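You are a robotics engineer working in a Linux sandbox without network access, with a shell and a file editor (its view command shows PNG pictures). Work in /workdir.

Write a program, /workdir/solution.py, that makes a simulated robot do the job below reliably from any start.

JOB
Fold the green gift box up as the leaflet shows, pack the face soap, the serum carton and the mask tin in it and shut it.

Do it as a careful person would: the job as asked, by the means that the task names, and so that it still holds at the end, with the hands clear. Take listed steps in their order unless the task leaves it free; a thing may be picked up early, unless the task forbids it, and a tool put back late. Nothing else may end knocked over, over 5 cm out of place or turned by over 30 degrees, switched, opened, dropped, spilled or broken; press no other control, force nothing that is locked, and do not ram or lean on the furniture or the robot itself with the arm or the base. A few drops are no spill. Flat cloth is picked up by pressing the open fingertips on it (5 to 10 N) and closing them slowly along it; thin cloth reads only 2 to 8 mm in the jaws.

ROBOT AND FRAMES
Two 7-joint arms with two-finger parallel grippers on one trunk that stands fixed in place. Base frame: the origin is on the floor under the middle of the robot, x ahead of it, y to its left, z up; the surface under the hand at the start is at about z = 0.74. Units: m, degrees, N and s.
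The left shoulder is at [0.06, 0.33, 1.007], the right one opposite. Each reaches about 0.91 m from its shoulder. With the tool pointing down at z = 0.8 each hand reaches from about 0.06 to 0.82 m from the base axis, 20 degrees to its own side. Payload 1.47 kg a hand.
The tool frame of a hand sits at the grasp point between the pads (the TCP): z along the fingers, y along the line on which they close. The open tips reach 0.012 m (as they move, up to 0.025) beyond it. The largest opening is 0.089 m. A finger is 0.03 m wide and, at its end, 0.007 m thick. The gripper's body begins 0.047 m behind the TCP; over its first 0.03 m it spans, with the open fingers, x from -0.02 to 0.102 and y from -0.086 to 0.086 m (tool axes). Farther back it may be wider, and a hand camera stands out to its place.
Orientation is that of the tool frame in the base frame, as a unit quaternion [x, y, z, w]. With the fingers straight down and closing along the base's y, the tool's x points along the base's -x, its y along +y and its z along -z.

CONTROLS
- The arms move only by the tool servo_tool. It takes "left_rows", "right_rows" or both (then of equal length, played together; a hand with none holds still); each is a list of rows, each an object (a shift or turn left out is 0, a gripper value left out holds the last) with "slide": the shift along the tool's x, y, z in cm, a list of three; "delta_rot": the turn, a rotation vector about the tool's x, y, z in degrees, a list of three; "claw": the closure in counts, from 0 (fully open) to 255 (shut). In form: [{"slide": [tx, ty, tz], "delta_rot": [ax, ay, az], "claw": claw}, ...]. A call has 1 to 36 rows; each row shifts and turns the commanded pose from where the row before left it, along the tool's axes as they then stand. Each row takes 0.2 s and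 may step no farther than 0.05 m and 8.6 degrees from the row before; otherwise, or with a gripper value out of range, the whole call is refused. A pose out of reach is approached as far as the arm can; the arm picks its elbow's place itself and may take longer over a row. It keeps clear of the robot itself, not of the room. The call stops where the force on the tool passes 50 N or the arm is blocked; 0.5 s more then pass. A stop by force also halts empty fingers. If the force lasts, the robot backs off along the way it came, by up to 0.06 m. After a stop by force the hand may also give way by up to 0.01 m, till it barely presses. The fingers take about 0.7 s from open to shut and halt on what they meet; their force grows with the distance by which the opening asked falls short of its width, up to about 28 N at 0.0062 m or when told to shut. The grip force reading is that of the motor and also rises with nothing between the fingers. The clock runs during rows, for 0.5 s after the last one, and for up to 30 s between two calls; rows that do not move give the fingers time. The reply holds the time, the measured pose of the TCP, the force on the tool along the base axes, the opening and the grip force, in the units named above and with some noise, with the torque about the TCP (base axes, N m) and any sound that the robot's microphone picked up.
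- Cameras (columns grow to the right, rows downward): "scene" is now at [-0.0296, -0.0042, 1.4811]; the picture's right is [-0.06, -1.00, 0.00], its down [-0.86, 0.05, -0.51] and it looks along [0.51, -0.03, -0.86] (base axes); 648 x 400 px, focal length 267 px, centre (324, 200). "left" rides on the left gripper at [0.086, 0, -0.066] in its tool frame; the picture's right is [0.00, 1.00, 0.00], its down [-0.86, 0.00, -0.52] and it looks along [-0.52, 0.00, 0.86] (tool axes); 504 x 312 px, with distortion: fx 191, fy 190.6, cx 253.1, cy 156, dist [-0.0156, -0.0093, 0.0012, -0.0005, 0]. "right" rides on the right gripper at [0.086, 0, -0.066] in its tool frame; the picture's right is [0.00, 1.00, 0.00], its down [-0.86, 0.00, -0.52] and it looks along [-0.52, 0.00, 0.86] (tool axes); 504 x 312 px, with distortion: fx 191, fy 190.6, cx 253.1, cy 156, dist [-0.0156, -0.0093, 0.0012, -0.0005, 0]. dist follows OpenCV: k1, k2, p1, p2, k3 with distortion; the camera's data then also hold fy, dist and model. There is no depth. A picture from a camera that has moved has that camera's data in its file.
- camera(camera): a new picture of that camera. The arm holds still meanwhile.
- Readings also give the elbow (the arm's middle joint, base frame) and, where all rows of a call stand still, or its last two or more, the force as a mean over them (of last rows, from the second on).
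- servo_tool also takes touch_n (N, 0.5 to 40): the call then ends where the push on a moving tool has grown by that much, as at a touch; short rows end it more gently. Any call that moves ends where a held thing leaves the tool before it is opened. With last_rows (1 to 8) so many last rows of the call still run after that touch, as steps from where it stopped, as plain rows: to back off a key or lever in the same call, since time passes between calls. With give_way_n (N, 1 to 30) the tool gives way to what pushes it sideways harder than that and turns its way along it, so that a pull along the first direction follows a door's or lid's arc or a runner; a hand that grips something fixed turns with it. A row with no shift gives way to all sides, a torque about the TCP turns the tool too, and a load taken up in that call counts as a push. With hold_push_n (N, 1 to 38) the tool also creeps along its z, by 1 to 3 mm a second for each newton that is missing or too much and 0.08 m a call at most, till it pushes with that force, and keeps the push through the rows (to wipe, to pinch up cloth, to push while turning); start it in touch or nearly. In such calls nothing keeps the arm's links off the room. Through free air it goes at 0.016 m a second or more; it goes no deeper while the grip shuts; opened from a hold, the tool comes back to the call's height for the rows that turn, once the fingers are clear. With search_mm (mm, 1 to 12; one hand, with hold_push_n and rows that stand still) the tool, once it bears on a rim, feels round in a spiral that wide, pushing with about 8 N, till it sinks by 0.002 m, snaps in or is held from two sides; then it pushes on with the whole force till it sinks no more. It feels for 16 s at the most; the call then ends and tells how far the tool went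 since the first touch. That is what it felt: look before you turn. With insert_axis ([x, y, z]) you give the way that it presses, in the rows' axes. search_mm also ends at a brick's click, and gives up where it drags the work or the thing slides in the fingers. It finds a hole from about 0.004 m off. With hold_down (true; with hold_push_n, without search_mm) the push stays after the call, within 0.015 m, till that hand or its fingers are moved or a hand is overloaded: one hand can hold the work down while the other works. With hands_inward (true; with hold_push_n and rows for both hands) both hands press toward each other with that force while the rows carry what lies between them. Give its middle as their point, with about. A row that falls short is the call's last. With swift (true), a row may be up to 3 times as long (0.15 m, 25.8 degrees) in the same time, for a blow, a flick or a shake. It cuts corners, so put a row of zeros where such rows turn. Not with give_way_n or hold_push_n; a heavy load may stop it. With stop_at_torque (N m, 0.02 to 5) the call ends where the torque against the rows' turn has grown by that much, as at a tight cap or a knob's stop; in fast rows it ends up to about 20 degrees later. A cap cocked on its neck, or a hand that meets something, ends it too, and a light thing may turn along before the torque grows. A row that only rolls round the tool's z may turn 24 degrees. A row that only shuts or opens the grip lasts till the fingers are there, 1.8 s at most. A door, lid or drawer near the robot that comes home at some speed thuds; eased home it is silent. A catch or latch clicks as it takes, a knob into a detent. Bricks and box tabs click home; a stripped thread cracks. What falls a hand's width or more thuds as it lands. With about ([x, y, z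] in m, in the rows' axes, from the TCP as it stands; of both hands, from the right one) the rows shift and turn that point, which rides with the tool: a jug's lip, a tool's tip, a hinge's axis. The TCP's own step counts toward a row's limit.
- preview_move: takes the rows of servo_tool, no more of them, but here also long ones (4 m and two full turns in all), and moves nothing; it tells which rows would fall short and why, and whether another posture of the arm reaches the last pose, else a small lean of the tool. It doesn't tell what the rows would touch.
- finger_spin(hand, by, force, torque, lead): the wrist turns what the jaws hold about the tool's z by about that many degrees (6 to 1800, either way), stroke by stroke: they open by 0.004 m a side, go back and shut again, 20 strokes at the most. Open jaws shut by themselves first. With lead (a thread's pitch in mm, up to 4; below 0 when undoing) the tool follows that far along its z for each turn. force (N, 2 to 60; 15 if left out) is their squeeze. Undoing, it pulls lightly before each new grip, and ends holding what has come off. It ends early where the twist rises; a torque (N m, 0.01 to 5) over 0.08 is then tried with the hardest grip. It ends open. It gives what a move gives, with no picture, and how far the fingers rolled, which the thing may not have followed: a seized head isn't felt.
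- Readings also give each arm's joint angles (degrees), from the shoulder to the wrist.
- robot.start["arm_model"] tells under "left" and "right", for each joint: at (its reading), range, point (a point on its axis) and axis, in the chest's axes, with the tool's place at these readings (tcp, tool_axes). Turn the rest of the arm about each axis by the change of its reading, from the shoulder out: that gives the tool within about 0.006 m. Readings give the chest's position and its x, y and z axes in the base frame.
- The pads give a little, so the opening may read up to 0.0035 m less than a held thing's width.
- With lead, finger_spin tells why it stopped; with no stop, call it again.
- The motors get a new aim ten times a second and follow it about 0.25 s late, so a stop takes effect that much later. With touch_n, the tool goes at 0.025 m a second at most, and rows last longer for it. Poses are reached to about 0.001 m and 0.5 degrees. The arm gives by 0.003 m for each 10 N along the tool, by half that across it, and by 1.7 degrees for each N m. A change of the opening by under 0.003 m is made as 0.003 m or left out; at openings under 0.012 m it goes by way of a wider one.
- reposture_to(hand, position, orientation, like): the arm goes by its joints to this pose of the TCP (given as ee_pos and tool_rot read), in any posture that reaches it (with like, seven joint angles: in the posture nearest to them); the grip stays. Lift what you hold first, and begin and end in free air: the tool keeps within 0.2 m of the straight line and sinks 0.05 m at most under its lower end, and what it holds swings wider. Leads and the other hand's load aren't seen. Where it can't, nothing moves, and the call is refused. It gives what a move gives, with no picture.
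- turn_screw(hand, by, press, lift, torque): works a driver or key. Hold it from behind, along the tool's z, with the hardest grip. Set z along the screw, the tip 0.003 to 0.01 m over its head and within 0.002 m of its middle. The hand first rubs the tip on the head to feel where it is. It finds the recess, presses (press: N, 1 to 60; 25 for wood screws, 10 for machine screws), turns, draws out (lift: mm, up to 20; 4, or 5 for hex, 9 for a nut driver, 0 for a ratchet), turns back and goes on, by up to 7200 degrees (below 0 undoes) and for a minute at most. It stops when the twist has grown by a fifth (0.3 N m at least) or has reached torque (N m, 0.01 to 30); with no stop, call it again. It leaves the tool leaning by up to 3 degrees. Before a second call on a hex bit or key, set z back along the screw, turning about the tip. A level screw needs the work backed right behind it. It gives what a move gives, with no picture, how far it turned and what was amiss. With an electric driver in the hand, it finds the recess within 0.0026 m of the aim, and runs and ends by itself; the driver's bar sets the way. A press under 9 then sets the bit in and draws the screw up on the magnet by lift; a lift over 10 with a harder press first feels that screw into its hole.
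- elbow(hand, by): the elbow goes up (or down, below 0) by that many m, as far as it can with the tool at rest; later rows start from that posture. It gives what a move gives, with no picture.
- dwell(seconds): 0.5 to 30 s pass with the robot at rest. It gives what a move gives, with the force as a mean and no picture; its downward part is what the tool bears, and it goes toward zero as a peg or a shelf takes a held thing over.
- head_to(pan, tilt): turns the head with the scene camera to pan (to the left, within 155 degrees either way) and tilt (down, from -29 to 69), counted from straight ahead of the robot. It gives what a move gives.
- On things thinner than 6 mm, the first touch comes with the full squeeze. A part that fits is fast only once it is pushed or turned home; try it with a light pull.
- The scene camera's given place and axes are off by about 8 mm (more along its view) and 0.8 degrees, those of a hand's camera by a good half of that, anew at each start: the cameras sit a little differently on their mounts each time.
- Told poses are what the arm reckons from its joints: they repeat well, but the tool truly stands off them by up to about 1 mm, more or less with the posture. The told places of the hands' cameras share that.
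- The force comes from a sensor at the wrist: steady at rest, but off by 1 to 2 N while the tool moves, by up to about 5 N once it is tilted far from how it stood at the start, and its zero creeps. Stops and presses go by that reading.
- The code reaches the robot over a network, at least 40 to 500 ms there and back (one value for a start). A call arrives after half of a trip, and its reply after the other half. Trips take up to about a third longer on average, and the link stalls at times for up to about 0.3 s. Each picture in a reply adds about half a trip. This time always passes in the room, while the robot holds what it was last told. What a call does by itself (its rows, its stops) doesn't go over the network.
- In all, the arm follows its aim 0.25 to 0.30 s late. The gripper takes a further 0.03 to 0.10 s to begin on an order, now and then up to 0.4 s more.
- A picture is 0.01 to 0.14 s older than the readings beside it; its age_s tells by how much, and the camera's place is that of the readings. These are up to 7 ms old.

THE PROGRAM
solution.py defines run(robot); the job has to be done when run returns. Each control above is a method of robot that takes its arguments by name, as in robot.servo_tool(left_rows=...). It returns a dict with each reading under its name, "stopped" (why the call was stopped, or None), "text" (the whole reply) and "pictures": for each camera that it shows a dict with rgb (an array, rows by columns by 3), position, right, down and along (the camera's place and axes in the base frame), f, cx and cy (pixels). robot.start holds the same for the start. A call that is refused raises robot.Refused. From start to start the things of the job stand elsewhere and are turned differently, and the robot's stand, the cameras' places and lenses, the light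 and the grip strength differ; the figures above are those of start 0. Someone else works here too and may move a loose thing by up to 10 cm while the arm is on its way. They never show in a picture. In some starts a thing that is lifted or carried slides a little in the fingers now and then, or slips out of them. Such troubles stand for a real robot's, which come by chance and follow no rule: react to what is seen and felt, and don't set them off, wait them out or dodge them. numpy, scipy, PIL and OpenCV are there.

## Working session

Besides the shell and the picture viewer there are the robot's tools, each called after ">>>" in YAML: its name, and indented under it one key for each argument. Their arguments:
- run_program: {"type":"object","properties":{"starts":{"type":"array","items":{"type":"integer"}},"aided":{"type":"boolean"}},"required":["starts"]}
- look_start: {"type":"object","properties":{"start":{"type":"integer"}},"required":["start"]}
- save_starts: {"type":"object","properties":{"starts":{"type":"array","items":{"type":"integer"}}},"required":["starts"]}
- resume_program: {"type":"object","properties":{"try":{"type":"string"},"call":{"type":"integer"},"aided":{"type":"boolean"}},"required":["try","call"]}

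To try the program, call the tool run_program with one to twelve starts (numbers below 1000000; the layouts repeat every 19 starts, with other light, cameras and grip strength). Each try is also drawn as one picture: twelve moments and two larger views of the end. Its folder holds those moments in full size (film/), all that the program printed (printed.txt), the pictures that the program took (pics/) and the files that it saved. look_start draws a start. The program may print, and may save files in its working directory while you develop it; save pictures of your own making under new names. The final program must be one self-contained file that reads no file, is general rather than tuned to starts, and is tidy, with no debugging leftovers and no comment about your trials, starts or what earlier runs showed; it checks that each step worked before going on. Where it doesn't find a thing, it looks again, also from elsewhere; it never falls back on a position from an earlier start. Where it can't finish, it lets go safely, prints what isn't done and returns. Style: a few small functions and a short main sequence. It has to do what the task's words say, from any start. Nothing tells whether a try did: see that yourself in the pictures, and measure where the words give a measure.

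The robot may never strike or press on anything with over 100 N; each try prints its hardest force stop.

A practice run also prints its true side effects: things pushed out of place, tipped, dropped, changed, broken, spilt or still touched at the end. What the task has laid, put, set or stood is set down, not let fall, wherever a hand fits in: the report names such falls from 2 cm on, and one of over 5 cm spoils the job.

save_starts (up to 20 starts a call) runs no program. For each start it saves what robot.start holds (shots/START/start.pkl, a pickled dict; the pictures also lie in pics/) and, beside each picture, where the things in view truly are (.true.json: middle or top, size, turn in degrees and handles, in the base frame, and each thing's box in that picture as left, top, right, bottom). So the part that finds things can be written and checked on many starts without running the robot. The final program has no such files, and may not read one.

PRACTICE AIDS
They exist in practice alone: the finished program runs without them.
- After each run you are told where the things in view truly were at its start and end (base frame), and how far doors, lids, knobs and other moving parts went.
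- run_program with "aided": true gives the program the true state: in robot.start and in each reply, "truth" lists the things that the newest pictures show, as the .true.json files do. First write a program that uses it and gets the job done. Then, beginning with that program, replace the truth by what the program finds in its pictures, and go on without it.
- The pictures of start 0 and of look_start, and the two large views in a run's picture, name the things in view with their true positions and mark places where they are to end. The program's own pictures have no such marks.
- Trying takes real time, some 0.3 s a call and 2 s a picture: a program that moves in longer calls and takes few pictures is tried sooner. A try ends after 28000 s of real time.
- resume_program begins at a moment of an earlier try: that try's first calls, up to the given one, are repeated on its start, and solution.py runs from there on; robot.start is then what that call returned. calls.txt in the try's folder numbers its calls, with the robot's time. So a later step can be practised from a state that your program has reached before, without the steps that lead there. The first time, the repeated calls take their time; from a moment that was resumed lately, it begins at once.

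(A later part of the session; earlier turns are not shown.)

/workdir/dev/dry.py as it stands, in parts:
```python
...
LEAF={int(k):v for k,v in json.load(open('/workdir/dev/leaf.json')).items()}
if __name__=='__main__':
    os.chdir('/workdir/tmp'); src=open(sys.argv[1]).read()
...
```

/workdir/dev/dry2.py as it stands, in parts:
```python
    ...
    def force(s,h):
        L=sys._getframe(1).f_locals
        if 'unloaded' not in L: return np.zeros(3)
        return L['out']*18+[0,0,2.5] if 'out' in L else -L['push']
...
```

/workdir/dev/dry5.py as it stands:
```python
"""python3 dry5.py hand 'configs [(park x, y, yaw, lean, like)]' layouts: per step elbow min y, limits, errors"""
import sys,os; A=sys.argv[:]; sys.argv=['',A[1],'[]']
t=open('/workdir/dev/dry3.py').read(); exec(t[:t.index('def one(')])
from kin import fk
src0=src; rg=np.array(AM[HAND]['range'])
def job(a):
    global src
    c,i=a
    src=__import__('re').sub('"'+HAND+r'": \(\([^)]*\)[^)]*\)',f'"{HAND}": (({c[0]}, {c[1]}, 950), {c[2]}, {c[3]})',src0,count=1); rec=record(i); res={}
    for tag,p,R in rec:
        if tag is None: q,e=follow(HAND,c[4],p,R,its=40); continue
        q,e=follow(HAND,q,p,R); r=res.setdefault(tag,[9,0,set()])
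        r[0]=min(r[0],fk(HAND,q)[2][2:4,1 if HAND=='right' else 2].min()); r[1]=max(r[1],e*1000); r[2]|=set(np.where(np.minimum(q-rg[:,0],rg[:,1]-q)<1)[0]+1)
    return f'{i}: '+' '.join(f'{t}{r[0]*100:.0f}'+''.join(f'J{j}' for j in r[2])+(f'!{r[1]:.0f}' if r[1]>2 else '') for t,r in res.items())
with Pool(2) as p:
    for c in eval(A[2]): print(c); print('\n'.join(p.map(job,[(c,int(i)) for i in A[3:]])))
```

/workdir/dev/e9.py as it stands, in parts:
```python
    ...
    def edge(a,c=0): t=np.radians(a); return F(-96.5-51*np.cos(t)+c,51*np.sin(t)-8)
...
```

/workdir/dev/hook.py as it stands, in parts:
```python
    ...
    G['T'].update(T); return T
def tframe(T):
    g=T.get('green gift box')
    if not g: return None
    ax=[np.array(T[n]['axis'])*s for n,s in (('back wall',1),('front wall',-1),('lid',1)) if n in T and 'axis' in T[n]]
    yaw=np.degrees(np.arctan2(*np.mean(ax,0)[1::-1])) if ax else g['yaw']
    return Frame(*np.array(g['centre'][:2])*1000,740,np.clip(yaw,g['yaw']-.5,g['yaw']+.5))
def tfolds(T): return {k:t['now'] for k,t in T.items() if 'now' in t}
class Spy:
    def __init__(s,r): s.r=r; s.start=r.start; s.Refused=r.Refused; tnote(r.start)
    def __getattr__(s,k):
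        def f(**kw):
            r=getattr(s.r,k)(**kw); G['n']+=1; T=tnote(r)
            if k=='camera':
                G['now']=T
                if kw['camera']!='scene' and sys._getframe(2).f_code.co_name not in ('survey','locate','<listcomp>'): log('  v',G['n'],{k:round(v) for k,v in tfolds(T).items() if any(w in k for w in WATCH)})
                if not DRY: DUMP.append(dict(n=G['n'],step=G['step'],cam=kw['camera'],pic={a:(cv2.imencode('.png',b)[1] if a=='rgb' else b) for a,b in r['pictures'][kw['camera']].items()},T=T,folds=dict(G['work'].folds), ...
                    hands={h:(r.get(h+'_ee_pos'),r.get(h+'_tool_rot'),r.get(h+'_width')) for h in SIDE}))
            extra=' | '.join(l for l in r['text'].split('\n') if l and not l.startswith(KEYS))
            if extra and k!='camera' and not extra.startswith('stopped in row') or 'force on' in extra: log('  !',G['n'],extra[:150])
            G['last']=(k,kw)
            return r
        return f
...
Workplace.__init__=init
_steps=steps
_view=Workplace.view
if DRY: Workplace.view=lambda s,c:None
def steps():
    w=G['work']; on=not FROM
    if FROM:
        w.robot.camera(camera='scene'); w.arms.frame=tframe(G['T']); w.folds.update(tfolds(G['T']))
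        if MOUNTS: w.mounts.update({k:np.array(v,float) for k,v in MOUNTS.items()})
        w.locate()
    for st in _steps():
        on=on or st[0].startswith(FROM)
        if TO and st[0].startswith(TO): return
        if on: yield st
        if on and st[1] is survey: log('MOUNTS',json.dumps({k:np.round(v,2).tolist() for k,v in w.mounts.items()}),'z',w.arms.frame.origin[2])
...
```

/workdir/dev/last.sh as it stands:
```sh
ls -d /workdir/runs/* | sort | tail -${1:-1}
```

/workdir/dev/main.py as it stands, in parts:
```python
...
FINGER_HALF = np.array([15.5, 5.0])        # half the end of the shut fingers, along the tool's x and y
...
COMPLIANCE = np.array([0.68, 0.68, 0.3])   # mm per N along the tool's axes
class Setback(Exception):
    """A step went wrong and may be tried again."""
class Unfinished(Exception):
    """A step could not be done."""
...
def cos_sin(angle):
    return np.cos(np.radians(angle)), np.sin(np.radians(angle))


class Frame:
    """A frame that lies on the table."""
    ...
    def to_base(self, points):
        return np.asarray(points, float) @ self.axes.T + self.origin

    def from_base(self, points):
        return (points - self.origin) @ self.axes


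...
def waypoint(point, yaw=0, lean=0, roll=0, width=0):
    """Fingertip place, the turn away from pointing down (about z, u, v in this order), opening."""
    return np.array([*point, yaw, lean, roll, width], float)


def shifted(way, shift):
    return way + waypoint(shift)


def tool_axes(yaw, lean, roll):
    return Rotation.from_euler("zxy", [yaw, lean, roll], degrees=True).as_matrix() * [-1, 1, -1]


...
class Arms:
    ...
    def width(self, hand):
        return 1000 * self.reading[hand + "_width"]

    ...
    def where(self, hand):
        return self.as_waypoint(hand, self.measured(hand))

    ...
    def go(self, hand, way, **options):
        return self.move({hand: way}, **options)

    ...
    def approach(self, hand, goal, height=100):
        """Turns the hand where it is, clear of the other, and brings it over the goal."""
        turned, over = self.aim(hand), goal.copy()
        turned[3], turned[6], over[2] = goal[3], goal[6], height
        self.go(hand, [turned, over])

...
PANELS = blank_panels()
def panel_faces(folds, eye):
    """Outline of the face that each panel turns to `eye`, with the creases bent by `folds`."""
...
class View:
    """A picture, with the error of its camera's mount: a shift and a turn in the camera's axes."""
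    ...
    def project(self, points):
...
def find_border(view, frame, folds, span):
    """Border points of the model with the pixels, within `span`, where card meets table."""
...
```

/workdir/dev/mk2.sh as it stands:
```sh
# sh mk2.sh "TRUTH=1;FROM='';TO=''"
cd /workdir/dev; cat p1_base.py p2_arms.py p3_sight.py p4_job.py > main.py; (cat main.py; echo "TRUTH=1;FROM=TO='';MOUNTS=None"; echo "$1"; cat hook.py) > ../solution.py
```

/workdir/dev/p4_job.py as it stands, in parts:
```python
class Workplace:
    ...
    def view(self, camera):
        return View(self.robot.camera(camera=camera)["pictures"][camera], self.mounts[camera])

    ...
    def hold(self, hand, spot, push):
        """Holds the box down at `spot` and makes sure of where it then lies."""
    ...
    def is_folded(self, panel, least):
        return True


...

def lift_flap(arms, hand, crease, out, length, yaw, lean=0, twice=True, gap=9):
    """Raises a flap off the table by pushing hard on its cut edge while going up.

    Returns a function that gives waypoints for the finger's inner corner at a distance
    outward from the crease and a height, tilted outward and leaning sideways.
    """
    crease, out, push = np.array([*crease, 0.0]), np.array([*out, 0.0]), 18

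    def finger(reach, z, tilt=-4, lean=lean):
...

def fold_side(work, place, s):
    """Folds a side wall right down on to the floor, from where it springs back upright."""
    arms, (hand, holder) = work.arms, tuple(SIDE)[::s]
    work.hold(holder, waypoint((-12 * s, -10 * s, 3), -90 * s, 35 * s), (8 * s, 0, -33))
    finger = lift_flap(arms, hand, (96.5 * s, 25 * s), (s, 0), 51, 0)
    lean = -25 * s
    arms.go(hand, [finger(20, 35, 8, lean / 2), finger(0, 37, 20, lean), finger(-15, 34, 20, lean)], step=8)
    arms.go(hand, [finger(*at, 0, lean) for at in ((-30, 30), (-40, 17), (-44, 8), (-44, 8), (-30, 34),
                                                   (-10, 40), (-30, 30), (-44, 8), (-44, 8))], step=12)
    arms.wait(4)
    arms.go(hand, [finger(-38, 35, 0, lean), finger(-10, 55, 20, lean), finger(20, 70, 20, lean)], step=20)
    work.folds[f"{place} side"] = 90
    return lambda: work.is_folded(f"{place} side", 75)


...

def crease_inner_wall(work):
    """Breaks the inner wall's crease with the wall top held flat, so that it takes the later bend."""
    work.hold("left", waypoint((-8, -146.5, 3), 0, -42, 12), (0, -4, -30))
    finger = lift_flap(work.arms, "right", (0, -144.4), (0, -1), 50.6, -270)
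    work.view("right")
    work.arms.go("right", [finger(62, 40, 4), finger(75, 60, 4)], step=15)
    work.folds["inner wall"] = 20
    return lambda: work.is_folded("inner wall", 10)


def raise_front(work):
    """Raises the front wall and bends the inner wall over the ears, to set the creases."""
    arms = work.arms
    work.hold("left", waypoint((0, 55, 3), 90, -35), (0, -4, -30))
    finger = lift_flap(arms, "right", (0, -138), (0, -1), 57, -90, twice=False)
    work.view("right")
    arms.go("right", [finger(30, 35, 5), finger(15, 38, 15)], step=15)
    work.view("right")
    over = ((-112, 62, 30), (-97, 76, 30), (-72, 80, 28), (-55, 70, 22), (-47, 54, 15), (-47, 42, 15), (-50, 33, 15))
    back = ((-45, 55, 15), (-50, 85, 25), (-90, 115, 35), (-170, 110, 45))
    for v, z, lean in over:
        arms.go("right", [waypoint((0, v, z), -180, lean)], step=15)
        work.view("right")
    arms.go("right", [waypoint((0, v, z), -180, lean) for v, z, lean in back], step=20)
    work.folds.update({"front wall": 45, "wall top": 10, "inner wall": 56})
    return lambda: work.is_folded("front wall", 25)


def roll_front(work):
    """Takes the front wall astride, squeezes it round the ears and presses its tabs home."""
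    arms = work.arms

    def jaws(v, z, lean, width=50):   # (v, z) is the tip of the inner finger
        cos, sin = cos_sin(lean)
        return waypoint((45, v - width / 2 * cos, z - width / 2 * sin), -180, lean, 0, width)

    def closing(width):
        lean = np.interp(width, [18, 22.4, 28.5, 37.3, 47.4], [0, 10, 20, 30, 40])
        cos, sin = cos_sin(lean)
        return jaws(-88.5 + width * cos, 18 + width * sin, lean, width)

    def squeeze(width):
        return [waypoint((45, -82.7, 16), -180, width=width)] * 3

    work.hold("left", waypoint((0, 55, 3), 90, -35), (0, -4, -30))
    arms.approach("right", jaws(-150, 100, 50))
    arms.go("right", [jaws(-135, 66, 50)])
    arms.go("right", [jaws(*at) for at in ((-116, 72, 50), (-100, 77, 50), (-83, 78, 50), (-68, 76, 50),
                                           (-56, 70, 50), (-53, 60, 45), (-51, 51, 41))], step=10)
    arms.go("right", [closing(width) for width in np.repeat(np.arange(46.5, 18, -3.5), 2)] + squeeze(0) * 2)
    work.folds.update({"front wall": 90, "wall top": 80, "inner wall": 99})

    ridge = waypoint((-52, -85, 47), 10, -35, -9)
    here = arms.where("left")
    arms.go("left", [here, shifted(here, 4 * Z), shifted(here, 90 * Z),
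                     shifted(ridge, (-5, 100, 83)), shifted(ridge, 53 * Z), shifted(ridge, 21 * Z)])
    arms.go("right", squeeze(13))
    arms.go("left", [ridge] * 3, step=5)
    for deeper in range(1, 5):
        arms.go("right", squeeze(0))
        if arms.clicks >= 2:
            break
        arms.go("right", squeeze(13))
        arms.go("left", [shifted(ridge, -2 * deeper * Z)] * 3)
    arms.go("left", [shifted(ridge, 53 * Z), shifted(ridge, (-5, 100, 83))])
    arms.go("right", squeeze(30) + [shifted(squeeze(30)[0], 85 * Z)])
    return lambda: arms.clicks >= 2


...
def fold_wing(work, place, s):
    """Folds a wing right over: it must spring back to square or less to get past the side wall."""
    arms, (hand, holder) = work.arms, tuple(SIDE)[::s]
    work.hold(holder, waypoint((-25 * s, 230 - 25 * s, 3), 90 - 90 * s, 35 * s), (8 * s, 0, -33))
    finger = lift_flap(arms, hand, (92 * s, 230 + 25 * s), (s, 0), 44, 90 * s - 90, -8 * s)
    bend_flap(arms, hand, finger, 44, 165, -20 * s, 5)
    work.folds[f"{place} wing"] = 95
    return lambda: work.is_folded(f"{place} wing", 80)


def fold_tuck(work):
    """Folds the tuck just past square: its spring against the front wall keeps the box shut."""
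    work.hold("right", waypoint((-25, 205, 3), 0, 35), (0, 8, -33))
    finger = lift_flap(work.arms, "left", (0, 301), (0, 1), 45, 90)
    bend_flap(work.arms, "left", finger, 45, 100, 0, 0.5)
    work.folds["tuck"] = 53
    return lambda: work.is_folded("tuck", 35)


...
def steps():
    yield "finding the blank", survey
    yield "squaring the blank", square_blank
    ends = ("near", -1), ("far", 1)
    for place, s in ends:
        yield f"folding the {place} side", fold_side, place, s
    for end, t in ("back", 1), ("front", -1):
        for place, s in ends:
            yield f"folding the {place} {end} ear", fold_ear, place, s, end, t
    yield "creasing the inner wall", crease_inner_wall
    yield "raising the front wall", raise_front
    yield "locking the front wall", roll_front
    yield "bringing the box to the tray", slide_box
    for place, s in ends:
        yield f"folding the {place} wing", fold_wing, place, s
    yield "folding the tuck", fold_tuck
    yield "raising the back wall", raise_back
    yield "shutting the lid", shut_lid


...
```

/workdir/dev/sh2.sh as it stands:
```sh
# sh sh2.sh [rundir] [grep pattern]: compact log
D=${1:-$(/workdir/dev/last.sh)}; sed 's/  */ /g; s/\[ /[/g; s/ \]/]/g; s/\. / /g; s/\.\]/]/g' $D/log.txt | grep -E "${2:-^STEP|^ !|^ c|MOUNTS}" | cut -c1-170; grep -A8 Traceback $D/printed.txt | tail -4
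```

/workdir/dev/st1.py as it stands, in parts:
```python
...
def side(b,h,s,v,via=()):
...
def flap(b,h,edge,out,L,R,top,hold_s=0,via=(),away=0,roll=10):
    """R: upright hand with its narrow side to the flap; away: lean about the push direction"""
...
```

```bash
cd /workdir/dev; python3 - <<'E'
s=open('p4_job.py').read()
def rep(a,b,n=1):
    global s
    assert s.count(a)>=1,a
    s=s.replace(a,b)
old=s[s.index('def lift_flap('):s.index('def fold_side(')]
rep(old,'''def flap_finger(crease, out, yaw, lean=0):
    """A function that gives waypoints for the shut fingers, narrow side on to a flap.

    It takes the place of their inner corner (outward from the crease, height), their tilt
    outward and their lean to the side.
    """
    crease, out = np.array([*crease, 0.0]), np.array([*out, 0.0])

    def finger(reach, z, tilt=-4, lean=lean):
        angles = yaw, lean - tilt * out[1], tilt * out[0]
        axes = tool_axes(*angles)
        corner = FINGER_HALF[0] * axes[:, 0] * np.sign(axes[:, 0] @ out) + FINGER_HALF[1] * abs(axes[2, 1]) * Z
        return waypoint(crease + reach * out + z * Z + corner, *angles)

    return finger


def lift_flap(arms, hand, finger, length, gap=9, push=18):
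    """Raises a flap off the table by pushing hard on its cut edge while going up."""
    out = (finger(1, 0) - finger(0, 0))[:3]

    def arc(angle, share, lower=0):
        cos, sin = cos_sin(angle)
        return finger(offset + length * cos - bite * share, table + length * sin - lower)

    arms.approach(hand, finger(length + gap, 0))
    arms.go(hand, [finger(length + gap, 5)] * 3)
    unloaded, table = arms.force(hand), 0
    for _ in range(4):
        table -= 1.5
        arms.go(hand, [finger(length + gap, table)] * 3)
        support = (arms.force(hand) - unloaded)[2]
        if support > 1:
            break
    table += (support - 2.5) * COMPLIANCE[2]
    offset, bite = 0, 0.7 * push
    for _ in range(4):
        arms.go(hand, [arc(0, 1)] * 3, step=4)
        missing = push - (arms.force(hand) - unloaded) @ out
        if missing < 2:
            break
        bite += 0.8 * missing
    else:
        raise Setback("the finger missed the flap's edge")
    offset = (arms.where(hand) - finger(length, 0))[:3] @ out
    bite += offset
    # The first lift leaves the flap a little raised, so that the second gets well under its edge.
    arms.go(hand, [arc(*at) for at in ((4, 1), (8, 1), (13, 1), (18, 1), (24, 0.9), (30, 0.8), (35, 0.7))])
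    arms.go(hand, [arc(25, 0.5), arc(15, 0), finger(offset + length + 3, 6), finger(offset + length + 3, 1.5)], step=8)
    lower = length * cos_sin(10)[1] + table - 1.5
    arms.go(hand, [arc(*at, lower) for at in ((10, 1), (10, 1), (15, 1), (20, 1), (26, 0.9), (32, 0.8),
                                               (38, 0.6), (45, 0.4))], step=6)


''')
rep("    finger = lift_flap(arms, hand, (96.5 * s, 25 * s), (s, 0), 51, 0)\n","    finger = flap_finger((96.5 * s, 25 * s), (s, 0), 0)\n    lift_flap(arms, hand, finger, 51)\n")
rep("    finger = lift_flap(arms, hand, (92 * s, 230 + 25 * s), (s, 0), 44, 90 * s - 90, -8 * s)\n","    finger = flap_finger((92 * s, 230 + 25 * s), (s, 0), 90 * s - 90, -8 * s)\n    lift_flap(arms, hand, finger, 44)\n")
rep('''    finger = lift_flap(work.arms, "left", (0, 301), (0, 1), 45, 90)\n''','''    finger = flap_finger((0, 301), (0, 1), 90)\n    lift_flap(work.arms, "left", finger, 45)\n''')
old=s[s.index('def crease_inner_wall('):s.index('def roll_front(')]
rep(old,'''def crease_inner_wall(work):
    """Breaks the inner wall's crease with the wall top held flat.

    The wall top has to stay stiff: it then keeps the inner wall off the floor as that swings in.
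    """
    finger = flap_finger((0, -144.4), (0, -1), -270)
    work.hold("left", waypoint((-8, -146.5, 3), 0, -42, 12), (0, -4, -30))
    lift_flap(work.arms, "right", finger, 50.6)
    work.view("right")
    work.arms.go("right", [finger(62, 40, 4), finger(75, 60, 4)], step=15)
    work.folds["inner wall"] = 16
    return lambda: work.is_folded("inner wall", 10)


def bend_inner_wall(work):
    """Pushes the inner wall over with a level stroke, which leaves the front wall lying."""
    arms, finger = work.arms, flap_finger((0, -144.4), (0, -1), -270)
    work.hold("left", waypoint((0, 55, 3), 90, -35), (0, -4, -30))
    arms.approach("right", finger(60, 0, 15))
    arms.go("right", [finger(60, 10, 15)])
    for at in ((40, 12), (31, 18), (20, 28), (9, 40), (0, 41), (-10, 39), (-18, 33), (-23, 28)):
        arms.go("right", [finger(*at, 15)], step=8)
        work.view("right")
    arms.go("right", [finger(*at, 15) for at in ((0, 41), (30, 45), (40, 80))], step=20)
    work.folds["inner wall"] = 71
    return lambda: work.is_folded("inner wall", 55)


def raise_front(work):
    """Raises the front wall against the ears, from where it springs halfway back."""
    arms, finger = work.arms, flap_finger((0, -86.6), (0, -1), -270)
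    work.hold("left", waypoint((0, 55, 3), 90, -35), (0, -4, -30))
    lift_flap(arms, "right", finger, 59, gap=32)
    work.view("right")
    arms.go("right", [finger(25, 34, 4), finger(2, 40, 10), finger(2, 40, 10)], step=8)
    work.view("right")
    arms.go("right", [finger(50, 36, 10), finger(65, 80, 10)], step=20)
    work.folds["front wall"] = 46
    return lambda: work.is_folded("front wall", 30)


''')
rep('''    yield "raising the front wall"''','''    yield "bending the inner wall", bend_inner_wall
    yield "raising the front wall"''')
# safer roll while developing
rep('''    work.folds.update({"front wall": 90, "wall top": 80, "inner wall": 99})
''','''    work.view("right")
    if arms.width("right") > 15:
        arms.go("right", squeeze(60) + [shifted(squeeze(60)[0], 85 * Z)])
        raise Unfinished("the inner wall sticks")
    work.folds.update({"front wall": 90, "wall top": 80, "inner wall": 99})
''')
rep('''        arms.go("right", squeeze(0))
        if arms.clicks''','''        arms.go("right", squeeze(0))
        work.view("right")
        if arms.clicks''')
rep('''(-53, 60, 45), (-51, 51, 41))], step=10)
''','''(-53, 60, 45), (-51, 51, 41))], step=10)
    work.view("right")
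''')
open('p4_job.py','w').write(s)
s=open('hook.py').read()
s=s.replace("if extra and k!='camera' and not extra.startswith('stopped in row') or 'force on' in extra:","if extra and k!='camera' and 'held thing left' not in extra and 'as was asked' not in extra:")
open('hook.py','w').write(s)
E
sh mk2.sh; ONLY=bending,raising python3 dry2.py 0 2 17; python3 dry5.py right "[(530,-230,-90,0,[-21,8,34,115,-5,62,-75])]" 0 14 | tr ' ' '\n' | grep -E "biw|rfw";  sh mk2.sh "TRUTH=0;FROM='bending';TO='bringing';$(cat m0.txt)"; sed -n 170,173p ../runs/050_start0/calls.txt
```

```text
0 
2 rbw:l-far -14@8
17 
biw-34
rfw-35
biw-33
rfw-35
170 361.6 s reposture_to
171 362.7 s reposture_to
172 362.9 s camera
173 368.5 s servo_tool
```

>>> resume_program:
  try: "runs/050_start0"
  call: 172
  aided: true

```text
start 0: the program ran to its end; ended at 526 s after 90 calls; force stops 0; side effects: none; picture: runs/051_start0/film.png
truly, at the start (base frame, m): green gift box middle [0.404, 0.169, 0.741], turned 0.0 degrees; face soap middle [0.313, -0.203, 0.754], turned -78.0 degrees; green gift box inside top [0.404, 0.171, 0.743], turned 0.0 degrees; serum carton middle [0.398, -0.194, 0.755], turned -89.0 degrees; mask tin middle [0.482, -0.184, 0.754], turned -84.0 degrees; gift box leaflet middle [0.73, 0.128, 0.873], turned -95.0 degrees; green gift box right side middle [0.526, 0.168, 0.741], turned to 0.0 degrees (shut 90.0, open 0.0); green gift box right back ear middle [0.527, 0.28, 0.741], turned to 0.0 degrees (shut 90.0, open 0.0); green gift box right front ear middle [0.525, 0.056, 0.741], turned to -0.0 degrees (shut 90.0, open 0.0); green gift box back wall middle [0.405, 0.281, 0.741], turned to -0.0 degrees (shut 90.0, open 0.0); white goods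 tray middle [0.398, -0.194, 0.745], turned -84.0 degrees; green gift box right lid wing middle [0.518, 0.391, 0.741], turned to 0.0 degrees (shut 90.0, open 0.0); green gift box front wall middle [0.403, 0.057, 0.741], turned to -0.0 degrees (shut 90.0, open 0.0); green gift box lid middle [0.406, 0.388, 0.741], turned to 0.0 degrees (shut 90.0, open 0.0); green gift box wall top middle [0.403, 0.028, 0.741], turned to -0.0 degrees (shut 90.0, open 0.0); towel middle [0.622, -0.438, 0.761], its own corners [[0.533, -0.406, 0.743], [0.656, -0.481, 0.743], [0.767, -0.458, 0.743], [0.54, -0.37, 0.743]], 26% lying open
truly, at the end (base frame, m): green gift box middle [0.403, 0.151, 0.741], turned 2.0 degrees; face soap middle [0.313, -0.203, 0.754], turned -78.0 degrees; green gift box inside top [0.403, 0.152, 0.743], turned 2.0 degrees; serum carton middle [0.398, -0.194, 0.755], turned -89.0 degrees; mask tin middle [0.482, -0.184, 0.754], turned -84.0 degrees; green gift box lid flap middle [0.393, 0.472, 0.742], turned to 0.1 degrees (shut 90.0, open 0.0); white goods tray middle [0.398, -0.194, 0.745], turned -84.0 degrees; green gift box lid middle [0.396, 0.37, 0.742], turned to -0.1 degrees (shut 90.0, open 0.0); green gift box right lid wing middle [0.508, 0.376, 0.742], turned to 0.1 degrees (shut 90.0, open 0.0); green gift box left lid wing middle [0.284, 0.37, 0.742], turned to 0.1 degrees (shut 90.0, open 0.0); towel middle [0.622, -0.438, 0.761], its own corners [[0.533, -0.406, 0.743], [0.656, -0.481, 0.743], [0.767, -0.458, 0.743], [0.54, -0.37, 0.743]], 26% lying open; green gift box inner wall middle [0.407, 0.014, 0.802], turned to 38.8 degrees (shut 90.0, open 0.0); green gift box back wall middle [0.4, 0.263, 0.742], turned to 0.1 degrees (shut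 90.0, open 0.0); green gift box wall top middle [0.407, 0.021, 0.775], turned to 1.4 degrees (shut 90.0, open 0.0); green gift box right back ear middle [0.47, 0.237, 0.768], turned to 88.2 degrees (shut 90.0, open 0.0); green gift box left back ear middle [0.332, 0.232, 0.768], turned to 88.8 degrees (shut 90.0, open 0.0)
truly, parts that move: green gift box right side turns from 90 (shut) to 0 (open) degrees: 0 at the start, 0 to 87.4 on the way, 87.3 at the end; green gift box right back ear turns from 90 (shut) to 0 (open) degrees: 0 at the start, 0 to 88.3 on the way, 88.2 at the end; green gift box right front ear turns from 90 (shut) to 0 (open) degrees: -0 at the start, -0 to 89.6 on the way, 89.4 at the end; green gift box back wall turns from 90 (shut) to 0 (open) degrees: -0 at the start, -0 to 0.3 on the way, 0.1 at the end; green gift box right lid wing turns from 90 (shut) to 0 (open) degrees: 0 at the start, 0 to 0.1 on the way, 0.1 at the end; green gift box front wall turns from 90 (shut) to 0 (open) degrees: -0 at the start, -0.3 to 80 on the way, 38.1 at the end; green gift box lid turns from 90 (shut) to 0 (open) degrees: 0 at the start, -0.3 to 0 on the way, -0.1 at the end; green gift box wall top turns from 90 (shut) to 0 (open) degrees: -0 at the start, -0.2 to 13.4 on the way, 1.4 at the end
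locking the front wall: the box has moved
locking the front wall: the box has moved
locking the front wall: the box has moved
Not done: locking the front wall, and all that follows it.
```

```bash
cd /workdir; sh dev/sh2.sh "" "^STEP|^ !|^ m .* R |^ v|^ c|^ m .* L \[-5" | sed "s/ q .*//; s/'//g; s/ wall//g; s/back: 0//; s/ w 0.0//"
```

```text
 c 2 true [400 147 1.1] err [-2.2 -0.1 -0.4] {inner: 16, far back ear: 88, near back ear: 89}
STEP bending the inner 2
 c 4 true [400 147 1.1] err [-2.2 -0.1 -0.5] {near side: 88, far side: 87, near front ear: 89, far front ear: 90}
 c 10 true [400 147 1.1] err [-1.9 -0.3 -0.5] 
 m 11 R [0.5 -218.4 100.8] e [0.5 0.8 0.7] F [0.3 0.3 -0.5]
 m 12 R [0.3 -218.1 6.4] e [0.3 1.1 0.3] F [0.5 0.3 -0.4]
 m 13 R [1.3 -200.1 8.6] e [1.3 -0.8 0.6] F [0.7 -4 0.3]
 v 14 {inner: 24, , top: 4, front: 0}
 ! 14 taken
 m 15 R [0.5 -190.9 14.3] e [0.5 -0.7 0.2] F [0.4 -2.7 -0.3]
 v 16 {inner: 29, , top: 7, front: 5}
 ! 16 taken
 m 17 R [0.5 -179.1 24.7] e [0.4 0.1 0.6] F [1 -3 0]
 v 18 {inner: 36, , top: 10, front: 10}
 ! 18 taken
 m 19 R [0.3 -168.5 35.9] e [0.3 -0.2 -0.2] F [0.7 -2.7 -0.7]
 v 20 {inner: 39, , top: 13, front: 17}
 ! 20 taken
 m 21 R [0.9 -160.9 37.3] e [0.9 -1.6 0.3] F [0.5 -6.4 0.9]
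 v 22 {inner: 42, top: 13, , front: 20}
 ! 22 taken
 m 23 R [0.9 -149.9 35.5] e [0.9 -0.6 0.5] F [0.3 -5 0.9]
 v 24 {inner: 32, top: 9, , front: 35}
 ! 24 taken
 m 25 R [0.8 -141.8 29.4] e [0.7 -0.6 0.3] F [0.3 -3.8 0.4]
 v 26 {inner: 27, top: 6, , front: 43}
 ! 26 taken
 m 27 R [0.4 -136.6 24.3] e [0.4 -0.3 0.2] F [0.1 -3.6 0.5]
 v 28 {wall top: 5, inner: 25, front: 48, }
 ! 28 taken
 m 29 R [-0 -198.2 76.6] e [-0.1 1.1 0.5] F [0.4 0.2 -0.6]
 m 30 R [127.6 -378.2 209.8] e [0.1 -0 -0.2] F [0.1 0.4 -0.1]
 m 32 R [127.7 -378 209.8] e [0.1 0.1 -0.2] F [0.5 0.6 -0.1]
 c 33 true [400 147 1.1] err [-6.2 0.7 -1.4] {inner: 20}
STEP raising the front 33
 c 35 true [400 147 1.1] err [-9.9 0.3 -2.2] {front: 21}
 c 40 true [400 147 1.1] err [-10.2 -1.3 -2.5] 
 m 41 R [0.1 -192.7 99.5] e [0.2 0.3 -0.5] F [0.4 0.6 -0.2]
 m 42 R [1.5 -196.1 5.6] e [1.6 -3.1 -0.5] F [1.4 -6.8 4]
 m 43 R [1.6 -197 0.7] e [1.6 -4 1.1] F [-0.7 -10.1 9.2]
 m 44 R [0.7 -157.6 0.9] e [0.7 -9 0.5] F [-2.9 -17.3 11.8]
 m 45 R [2.1 -154.8 0.9] e [2.2 -12.1 0.5] F [-2.7 -24.8 14.7]
 m 46 R [0.3 -137 31.8] e [0.4 -1.5 -2.5] F [1 -2 -0.3]
 m 47 R [0.1 -158.1 2.1] e [0.1 -0.4 -0.5] F [-1.4 -1.3 2.6]
 m 48 R [0.3 -134.5 31.1] e [0.4 -1.9 -3] F [0.3 -2.4 -0.9]
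 v 49 {wall top: 4, inner: 41, , front: 52}
 ! 49 taken
 m 50 R [0.5 -104.7 36.5] e [0.5 -0.7 -0.8] F [0.4 -3.1 -0.6]
 v 51 {wall top: 2, inner: 39, front: 80, }
 ! 51 taken
 m 52 R [0.5 -166.5 76.7] e [0.5 0.5 -0.6] F [0.5 0.2 -0.5]
 m 53 R [149.9 -372.1 209.5] e [0.8 0.2 -0.5] F [0.3 0.3 -0.3]
 m 55 R [148.9 -372.6 210.5] e [-0.2 -0.3 0.5] F [0.3 0.2 -0.3]
 c 56 true [403 151 1.7] err [-6.1 0.5 -1.2] {inner: 39}
STEP locking the front 56
 c 58 true [403 151 1.7] err [-9.5 0.4 -2] {front: 38}
 c 64 true [403 151 1.7] err [-10.8 -14 -2.6] 
 ! PRINT locking the front: the box has moved
 m 65 R [143.8 -365 210.4] e [0 -0.3 0.4] F [0.4 0.5 -0.4]
 m 67 R [143.8 -365 210.4] e [0 -0.3 0.4] F [0.3 0.6 -0.4]
 c 69 true [403 151 1.7] err [-9.4 -2.2 -2.2] 
 c 75 true [403 151 1.7] err [-10.6 -14.5 -2.6] 
 ! PRINT locking the front: the box has moved
 m 76 R [143 -364.6 210] e [0 -0.2 0] F [0.4 0.7 -0.5]
 m 78 R [143 -364.6 210] e [0 -0.2 0] F [0.5 0.8 -0.5]
 c 80 true [403 151 1.7] err [-9.3 0.4 -2] 
 c 87 true [403 151 1.7] err [-10.4 -14.8 -2.5] 
 ! PRINT locking the front: the box has moved
 m 88 R [142.7 -364.2 209.7] e [-0 0 -0.3] F [0.5 0.5 -0.5]
 m 90 R [142.6 -364.2 209.7] e [-0.1 -0 -0.3] F [0.5 0.7 -0.5]
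 ! PRINT Not done: locking the front, and all that follows it.
```

```bash
cd /workdir/dev; cat > vshow.py <<'E'
"""python3 vshow.py run n... : dump pictures with model (true frame+true folds: red) and borders found (assumed folds)"""
import sys,pickle,glob,cv2,numpy as np
g={}; exec(open('/workdir/dev/main.py').read(),g); globals().update({k:v for k,v in g.items() if not k.startswith('__')})
h=open('/workdir/dev/hook.py').read(); exec(h[h.index('def tframe'):h.index('class Spy')])
def load(run): return pickle.load(open(glob.glob(f'/workdir/runs/{run}_*')[0]+'/dump.pkl','rb'))
def view(d): return View({**d['pic'],'rgb':cv2.imdecode(d['pic']['rgb'],1)},d['mount'])
def tile(d,fr,folds,S=3,size=(300,170),extra=None):
    v=view(d); im=cv2.resize(np.ascontiguousarray(v.picture['rgb'][...,::-1]),None,fx=S,fy=S,interpolation=cv2.INTER_CUBIC)
    P=lambda p:np.int32(np.round((p+.5)*S-.5))
    for f in panel_faces(folds,fr.from_base(v.eye)).values(): cv2.polylines(im,[P(v.project(fr.to_base(f)))],True,(0,0,255),1)
    if extra is not None:
        for p in P(extra): cv2.circle(im,tuple(map(int,p)),2,(255,255,0),-1)
    c=P(v.project(fr.to_base([0,60,20]))); w,hh=size[0]*S,size[1]*S
    o=cv2.getRectSubPix(im,(w,hh),tuple(map(float,c))); cv2.putText(o,f"{d['n']} {d['cam']}",(5,15),0,.5,(255,0,0),2); return o
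def grid(T,cols=2,path='/workdir/tmp/m.png'):
    T=T+[0*T[0]]*(-len(T)%cols); cv2.imwrite(path,np.vstack([np.hstack(T[i:i+cols]) for i in range(0,len(T),cols)]))
if __name__=='__main__':
    D={d['n']:d for d in load(sys.argv[1])}; T=[]
    for n in map(int,sys.argv[2:]):
        d=D[n]; fr=tframe(d['T']) or Frame(*d['frame'])
        T.append(tile(d,fr,d['folds'],size=(240,150),extra=find_border(view(d),fr,d['folds'],2)[2]))
    grid(T)
E
python3 vshow.py 051 33 35 56 64
```

```text
(no output)
```

View /workdir/tmp/m.png

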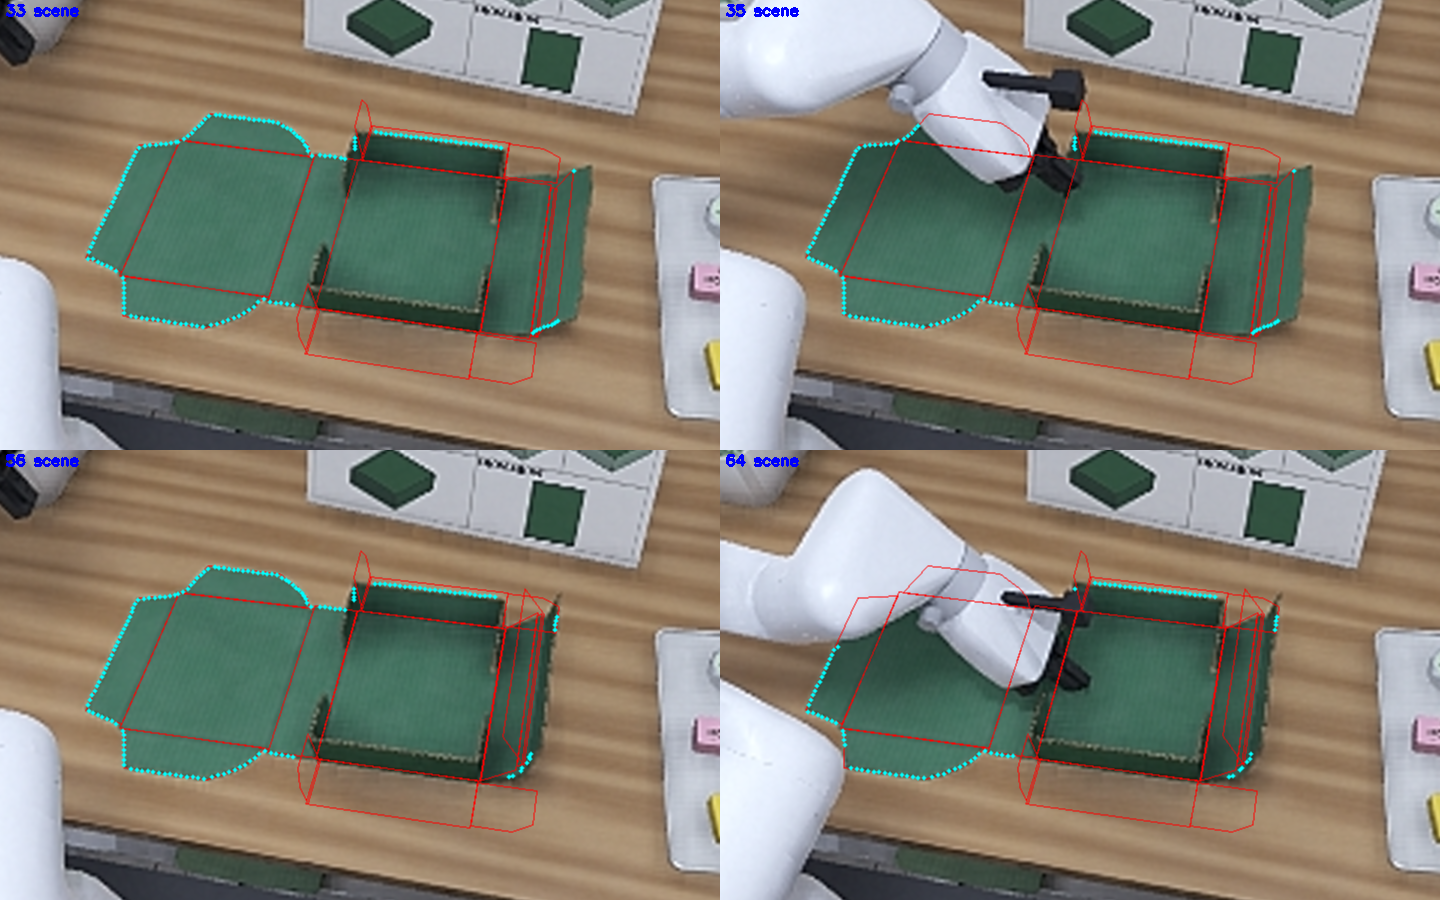

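```bash
cd /workdir/dev; python3 - <<'E'
s=open('hook.py').read()
s=s.replace("w.folds.update(tfolds(G['T']))","[w.folds.update(NOMINAL(st)) for st in __import__('itertools').takewhile(lambda st:not st[0].startswith(FROM),_steps())]; w.folds.update(tfolds(G['T'])); w.arms.clicks=2*(w.folds.get('inner wall',0)>90)")
s=s.replace("_steps=steps\n","""_steps=steps
def NOMINAL(st):
    n=st[0].replace('folding the ','')
    if n in PANELS: return {n:95 if 'wing' in n else 53 if n=='tuck' else 89}
    return {'raising the front wall':{'front wall':46,'wall top':40,'inner wall':20},'locking the front wall':{'front wall':90,'wall top':80,'inner wall':99},'raising the back wall':{'back wall':30}}.get(n,{})
""").replace("if extra and k!='camera' and","if extra and k not in ('camera',) and extra!='taken' and")
s=s.replace("'held thing left' not in extra and 'as was asked' not in extra:","'held thing left' not in extra and 'as was asked' not in extra or 'heard' in extra:")
s=s.replace("or 'force on' in extra","")
open('hook.py','w').write(s)
s=open('p4_job.py').read()
def rep(a,b,n=1):
    global s
    assert s.count(a)>=1,a
    s=s.replace(a,b)
old=s[s.index('    def squeeze(width):'):s.index('    ridge = waypoint')]
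rep(old,'''    def squeeze(width, z=16):
        return [waypoint((45, -82.7, z), -180, width=width)] * 3

    holder = waypoint((-52, -5, 3), 10, -35, -9)
    work.hold("left", holder, (0, -4, -30))
    arms.approach("right", jaws(-150, 100, 50))
    arms.go("right", [jaws(-135, 66, 50)])
    arms.go("right", [jaws(*at) for at in ((-116, 72, 50), (-100, 77, 50), (-83, 78, 50), (-68, 76, 50),
                                           (-56, 70, 50), (-53, 60, 45), (-51, 51, 41))], step=10)
    work.view("right")
    arms.go("right", [closing(width) for width in np.repeat(np.arange(46.5, 24, -3.5), 2)] + squeeze(25, 8))
    work.view("right")
    for _ in range(3):
        arms.go("right", squeeze(0, 8) * 2)
        work.view("right")
        arms.go("right", squeeze(0, 14), step=2)
        work.view("right")
        arms.go("right", squeeze(0, 20), step=2)
        work.view("right")
        if arms.width("right") < 14:
            break
        arms.go("right", squeeze(25, 20) + squeeze(25, 8))
    else:
        arms.go("right", squeeze(60) + [shifted(squeeze(60)[0], 85 * Z)])
        raise Unfinished("the inner wall sticks")
    work.folds.update({"front wall": 90, "wall top": 80, "inner wall": 99})

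''')
rep("shifted(ridge, (-5, 100, 83)), shifted(ridge, 53 * Z), shifted(ridge, 21 * Z)","shifted(ridge, 53 * Z), shifted(ridge, 21 * Z)")
open('p4_job.py','w').write(s)
E
sh mk2.sh; ONLY=locking python3 dry2.py 0 17; grep -n "taken" hook.py | cut -c1-200; sh mk2.sh "TRUTH=0;FROM='locking';TO='bringing';$(cat m0.txt)"
```

```text
0 lfw:rlink-tray 12@8,9
17 
34:            if extra and k not in ('camera',) and extra!='taken' and 'held thing left' not in extra and 'as was asked' not in extra or 'heard' in extra: log('  !',G['n'],extra[:150])
```

>>> resume_program:
  try: "runs/049_start0"
  call: 167
  aided: true

```text
start 0: the program ran to its end; ended at 417 s after 35 calls; force stops 0; side effects: none; picture: runs/052_start0/film.png
truly, at the start (base frame, m): green gift box middle [0.404, 0.169, 0.741], turned 0.0 degrees; face soap middle [0.313, -0.203, 0.754], turned -78.0 degrees; green gift box inside top [0.404, 0.171, 0.743], turned 0.0 degrees; serum carton middle [0.398, -0.194, 0.755], turned -89.0 degrees; mask tin middle [0.482, -0.184, 0.754], turned -84.0 degrees; gift box leaflet middle [0.73, 0.128, 0.873], turned -95.0 degrees; green gift box right side middle [0.526, 0.168, 0.741], turned to 0.0 degrees (shut 90.0, open 0.0); green gift box right back ear middle [0.527, 0.28, 0.741], turned to 0.0 degrees (shut 90.0, open 0.0); green gift box right front ear middle [0.525, 0.056, 0.741], turned to -0.0 degrees (shut 90.0, open 0.0); green gift box back wall middle [0.405, 0.281, 0.741], turned to -0.0 degrees (shut 90.0, open 0.0); white goods tray middle [0.398, -0.194, 0.745], turned -84.0 degrees; green gift box right lid wing middle [0.518, 0.391, 0.741], turned to 0.0 degrees (shut 90.0, open 0.0); green gift box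 front wall middle [0.403, 0.057, 0.741], turned to -0.0 degrees (shut 90.0, open 0.0); green gift box lid middle [0.406, 0.388, 0.741], turned to 0.0 degrees (shut 90.0, open 0.0); green gift box wall top middle [0.403, 0.028, 0.741], turned to -0.0 degrees (shut 90.0, open 0.0); towel middle [0.622, -0.438, 0.761], its own corners [[0.533, -0.406, 0.743], [0.656, -0.481, 0.743], [0.767, -0.458, 0.743], [0.54, -0.37, 0.743]], 26% lying open
truly, at the end (base frame, m): green gift box middle [0.401, 0.148, 0.741], turned 1.0 degrees; face soap middle [0.313, -0.203, 0.754], turned -78.0 degrees; green gift box inside top [0.401, 0.15, 0.743], turned 1.0 degrees; serum carton middle [0.398, -0.194, 0.755], turned -89.0 degrees; mask tin middle [0.482, -0.184, 0.754], turned -84.0 degrees; green gift box lid flap middle [0.395, 0.47, 0.742], turned to 0.1 degrees (shut 90.0, open 0.0); white goods tray middle [0.398, -0.194, 0.745], turned -84.0 degrees; green gift box lid middle [0.397, 0.367, 0.741], turned to 0.0 degrees (shut 90.0, open 0.0); green gift box right lid wing middle [0.508, 0.373, 0.742], turned to 0.1 degrees (shut 90.0, open 0.0); green gift box left lid wing middle [0.285, 0.368, 0.742], turned to 0.6 degrees (shut 90.0, open 0.0); towel middle [0.622, -0.438, 0.761], its own corners [[0.533, -0.406, 0.743], [0.656, -0.481, 0.743], [0.767, -0.458, 0.743], [0.54, -0.37, 0.743]], 26% lying open; green gift box back wall middle [0.399, 0.26, 0.741], turned to -0.0 degrees (shut 90.0, open 0.0); green gift box left back ear middle [0.327, 0.244, 0.767], turned to 61.1 degrees (shut 90.0, open 0.0); green gift box right back ear middle [0.468, 0.234, 0.767], turned to 88.2 degrees (shut 90.0, open 0.0); green gift box right front ear middle [0.47, 0.066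, 0.767], turned to 89.6 degrees (shut 90.0, open 0.0); green gift box wall top middle [0.403, 0.065, 0.793], turned to 88.8 degrees (shut 90.0, open 0.0)
truly, parts that move: green gift box right side turns from 90 (shut) to 0 (open) degrees: 0 at the start, 0 to 90 on the way, 89.9 at the end; green gift box right back ear turns from 90 (shut) to 0 (open) degrees: 0 at the start, 0 to 88.3 on the way, 88.2 at the end; green gift box right front ear turns from 90 (shut) to 0 (open) degrees: -0 at the start, -0 to 90 on the way, 89.6 at the end; green gift box back wall turns from 90 (shut) to 0 (open) degrees: -0 at the start, -1.8 to 0.5 on the way, -0 at the end; green gift box right lid wing turns from 90 (shut) to 0 (open) degrees: 0 at the start, 0 to 0.1 on the way, 0.1 at the end; green gift box front wall turns from 90 (shut) to 0 (open) degrees: -0 at the start, -0 to 90.4 on the way, 89.4 at the end; green gift box lid turns from 90 (shut) to 0 (open) degrees: 0 at the start, -0.4 to 0 on the way, 0 at the end; green gift box wall top turns from 90 (shut) to 0 (open) degrees: -0 at the start, -0 to 96.2 on the way, 88.8 at the end
```

```bash
cd /workdir; cat > dev/sh3.sh <<'E'
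sh /workdir/dev/sh2.sh "$2" "${1:-^STEP|^ !|^ m |^ v|^ c}" | grep -v ' taken$' | sed "s/ q .*//; s/'//g; s/ wall//g; s/back: -*0,* *//; s/ w 0.0//"
E
sh dev/sh3.sh "^STEP|^ !|^ m .* R |^ v|^ c|^ m .* L \[-5[0-9.]* -8"
```

```text
 c 2 true [400 148 1.1] err [-0 0.1 0] {inner: 16, top: 45, far back ear: 88, near back ear: 89}
STEP locking the front 2
 c 4 true [400 148 1.1] err [0 0.1 -0] {near side: 89, near front ear: 89, front: 46, far side: 89, far front ear: 90}
 c 11 true [400 148 1.1] err [-0.4 0.3 -0.1] {near side: 87, near back ear: 40}
 m 12 R [42.8 -166.6 100.4] e [-2.1 -0.5 0.4] F [0.7 0.7 -1.4] w 50.3
 m 13 R [42.6 -151.2 46.9] e [-2.3 -0.2 0] F [0.9 0.7 -1.3] w 50.3
 m 14 R [42.1 -69.7 37] e [-2.7 0 2.3] F [0.9 0.2 1] w 50.3
 v 15 {wall top: 70, front: 89, inner: 24, }
 m 16 R [41.7 -77.6 13.5] e [0 0 0] F [0.7 1.9 1.2] w 24.0
 m 17 R [43.5 -77.8 12.1] e [-1.5 4.8 4.1] F [-2.8 6 5] w 24.5
 v 18 {inner: 64, front: 89, top: 96, }
 m 19 R [43.6 -80.1 12.6] e [-1.3 2.2 4.6] F [-4.3 1.3 8.6] w 19.6
 v 20 {inner: 84, front: 89, top: 82, }
 m 21 R [43.8 -84.8 13.1] e [-1.1 -2 -0.9] F [-1.4 -2 0.4] w 9.2
 v 22 {inner: 109, front: 90, top: 71, }
 m 23 R [44.2 -84 15.5] e [-1 -1.2 -4.5] F [-1.3 -0.9 -12.4] w 9.2
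 v 24 {inner: 109, front: 90, top: 71, }
 m 25 L [-51.3 -85.1 66.7] e [0.6 -0.1 -1.3] F [-0.1 0.1 -0.1]
 m 26 R [45.2 -83.3 15.9] e [0.2 -0.5 -0.1] F [0.4 0.6 -0.1] w 13.3
 ! 27 heard: click, click
 m 27 L [-51.8 -86.2 55] e [0 -0.8 7.8] F [-1.6 4.3 23]
 m 28 R [45.5 -84.4 16.5] e [0.5 -1.7 0.5] F [-0.5 -3.6 1.9] w 9.5
 v 29 {wall top: 90, inner: 90, front: 90, }
 m 31 R [45.1 -83.6 100.9] e [-0 -0.8 -0.1] F [0.1 0.4 0] w 30.4
 m 32 R [123.5 -380.3 211.1] e [0.1 0.5 1.1] F [0.2 0.3 -0.2] w 30.4
 m 34 R [123.7 -381.1 209.8] e [0.3 -0.3 -0.2] F [0.4 0.2 -0.5] w 30.4
 c 35 true [401 148 1.1] err [-0 0.6 0] {near back ear: 61, top: 89}
```

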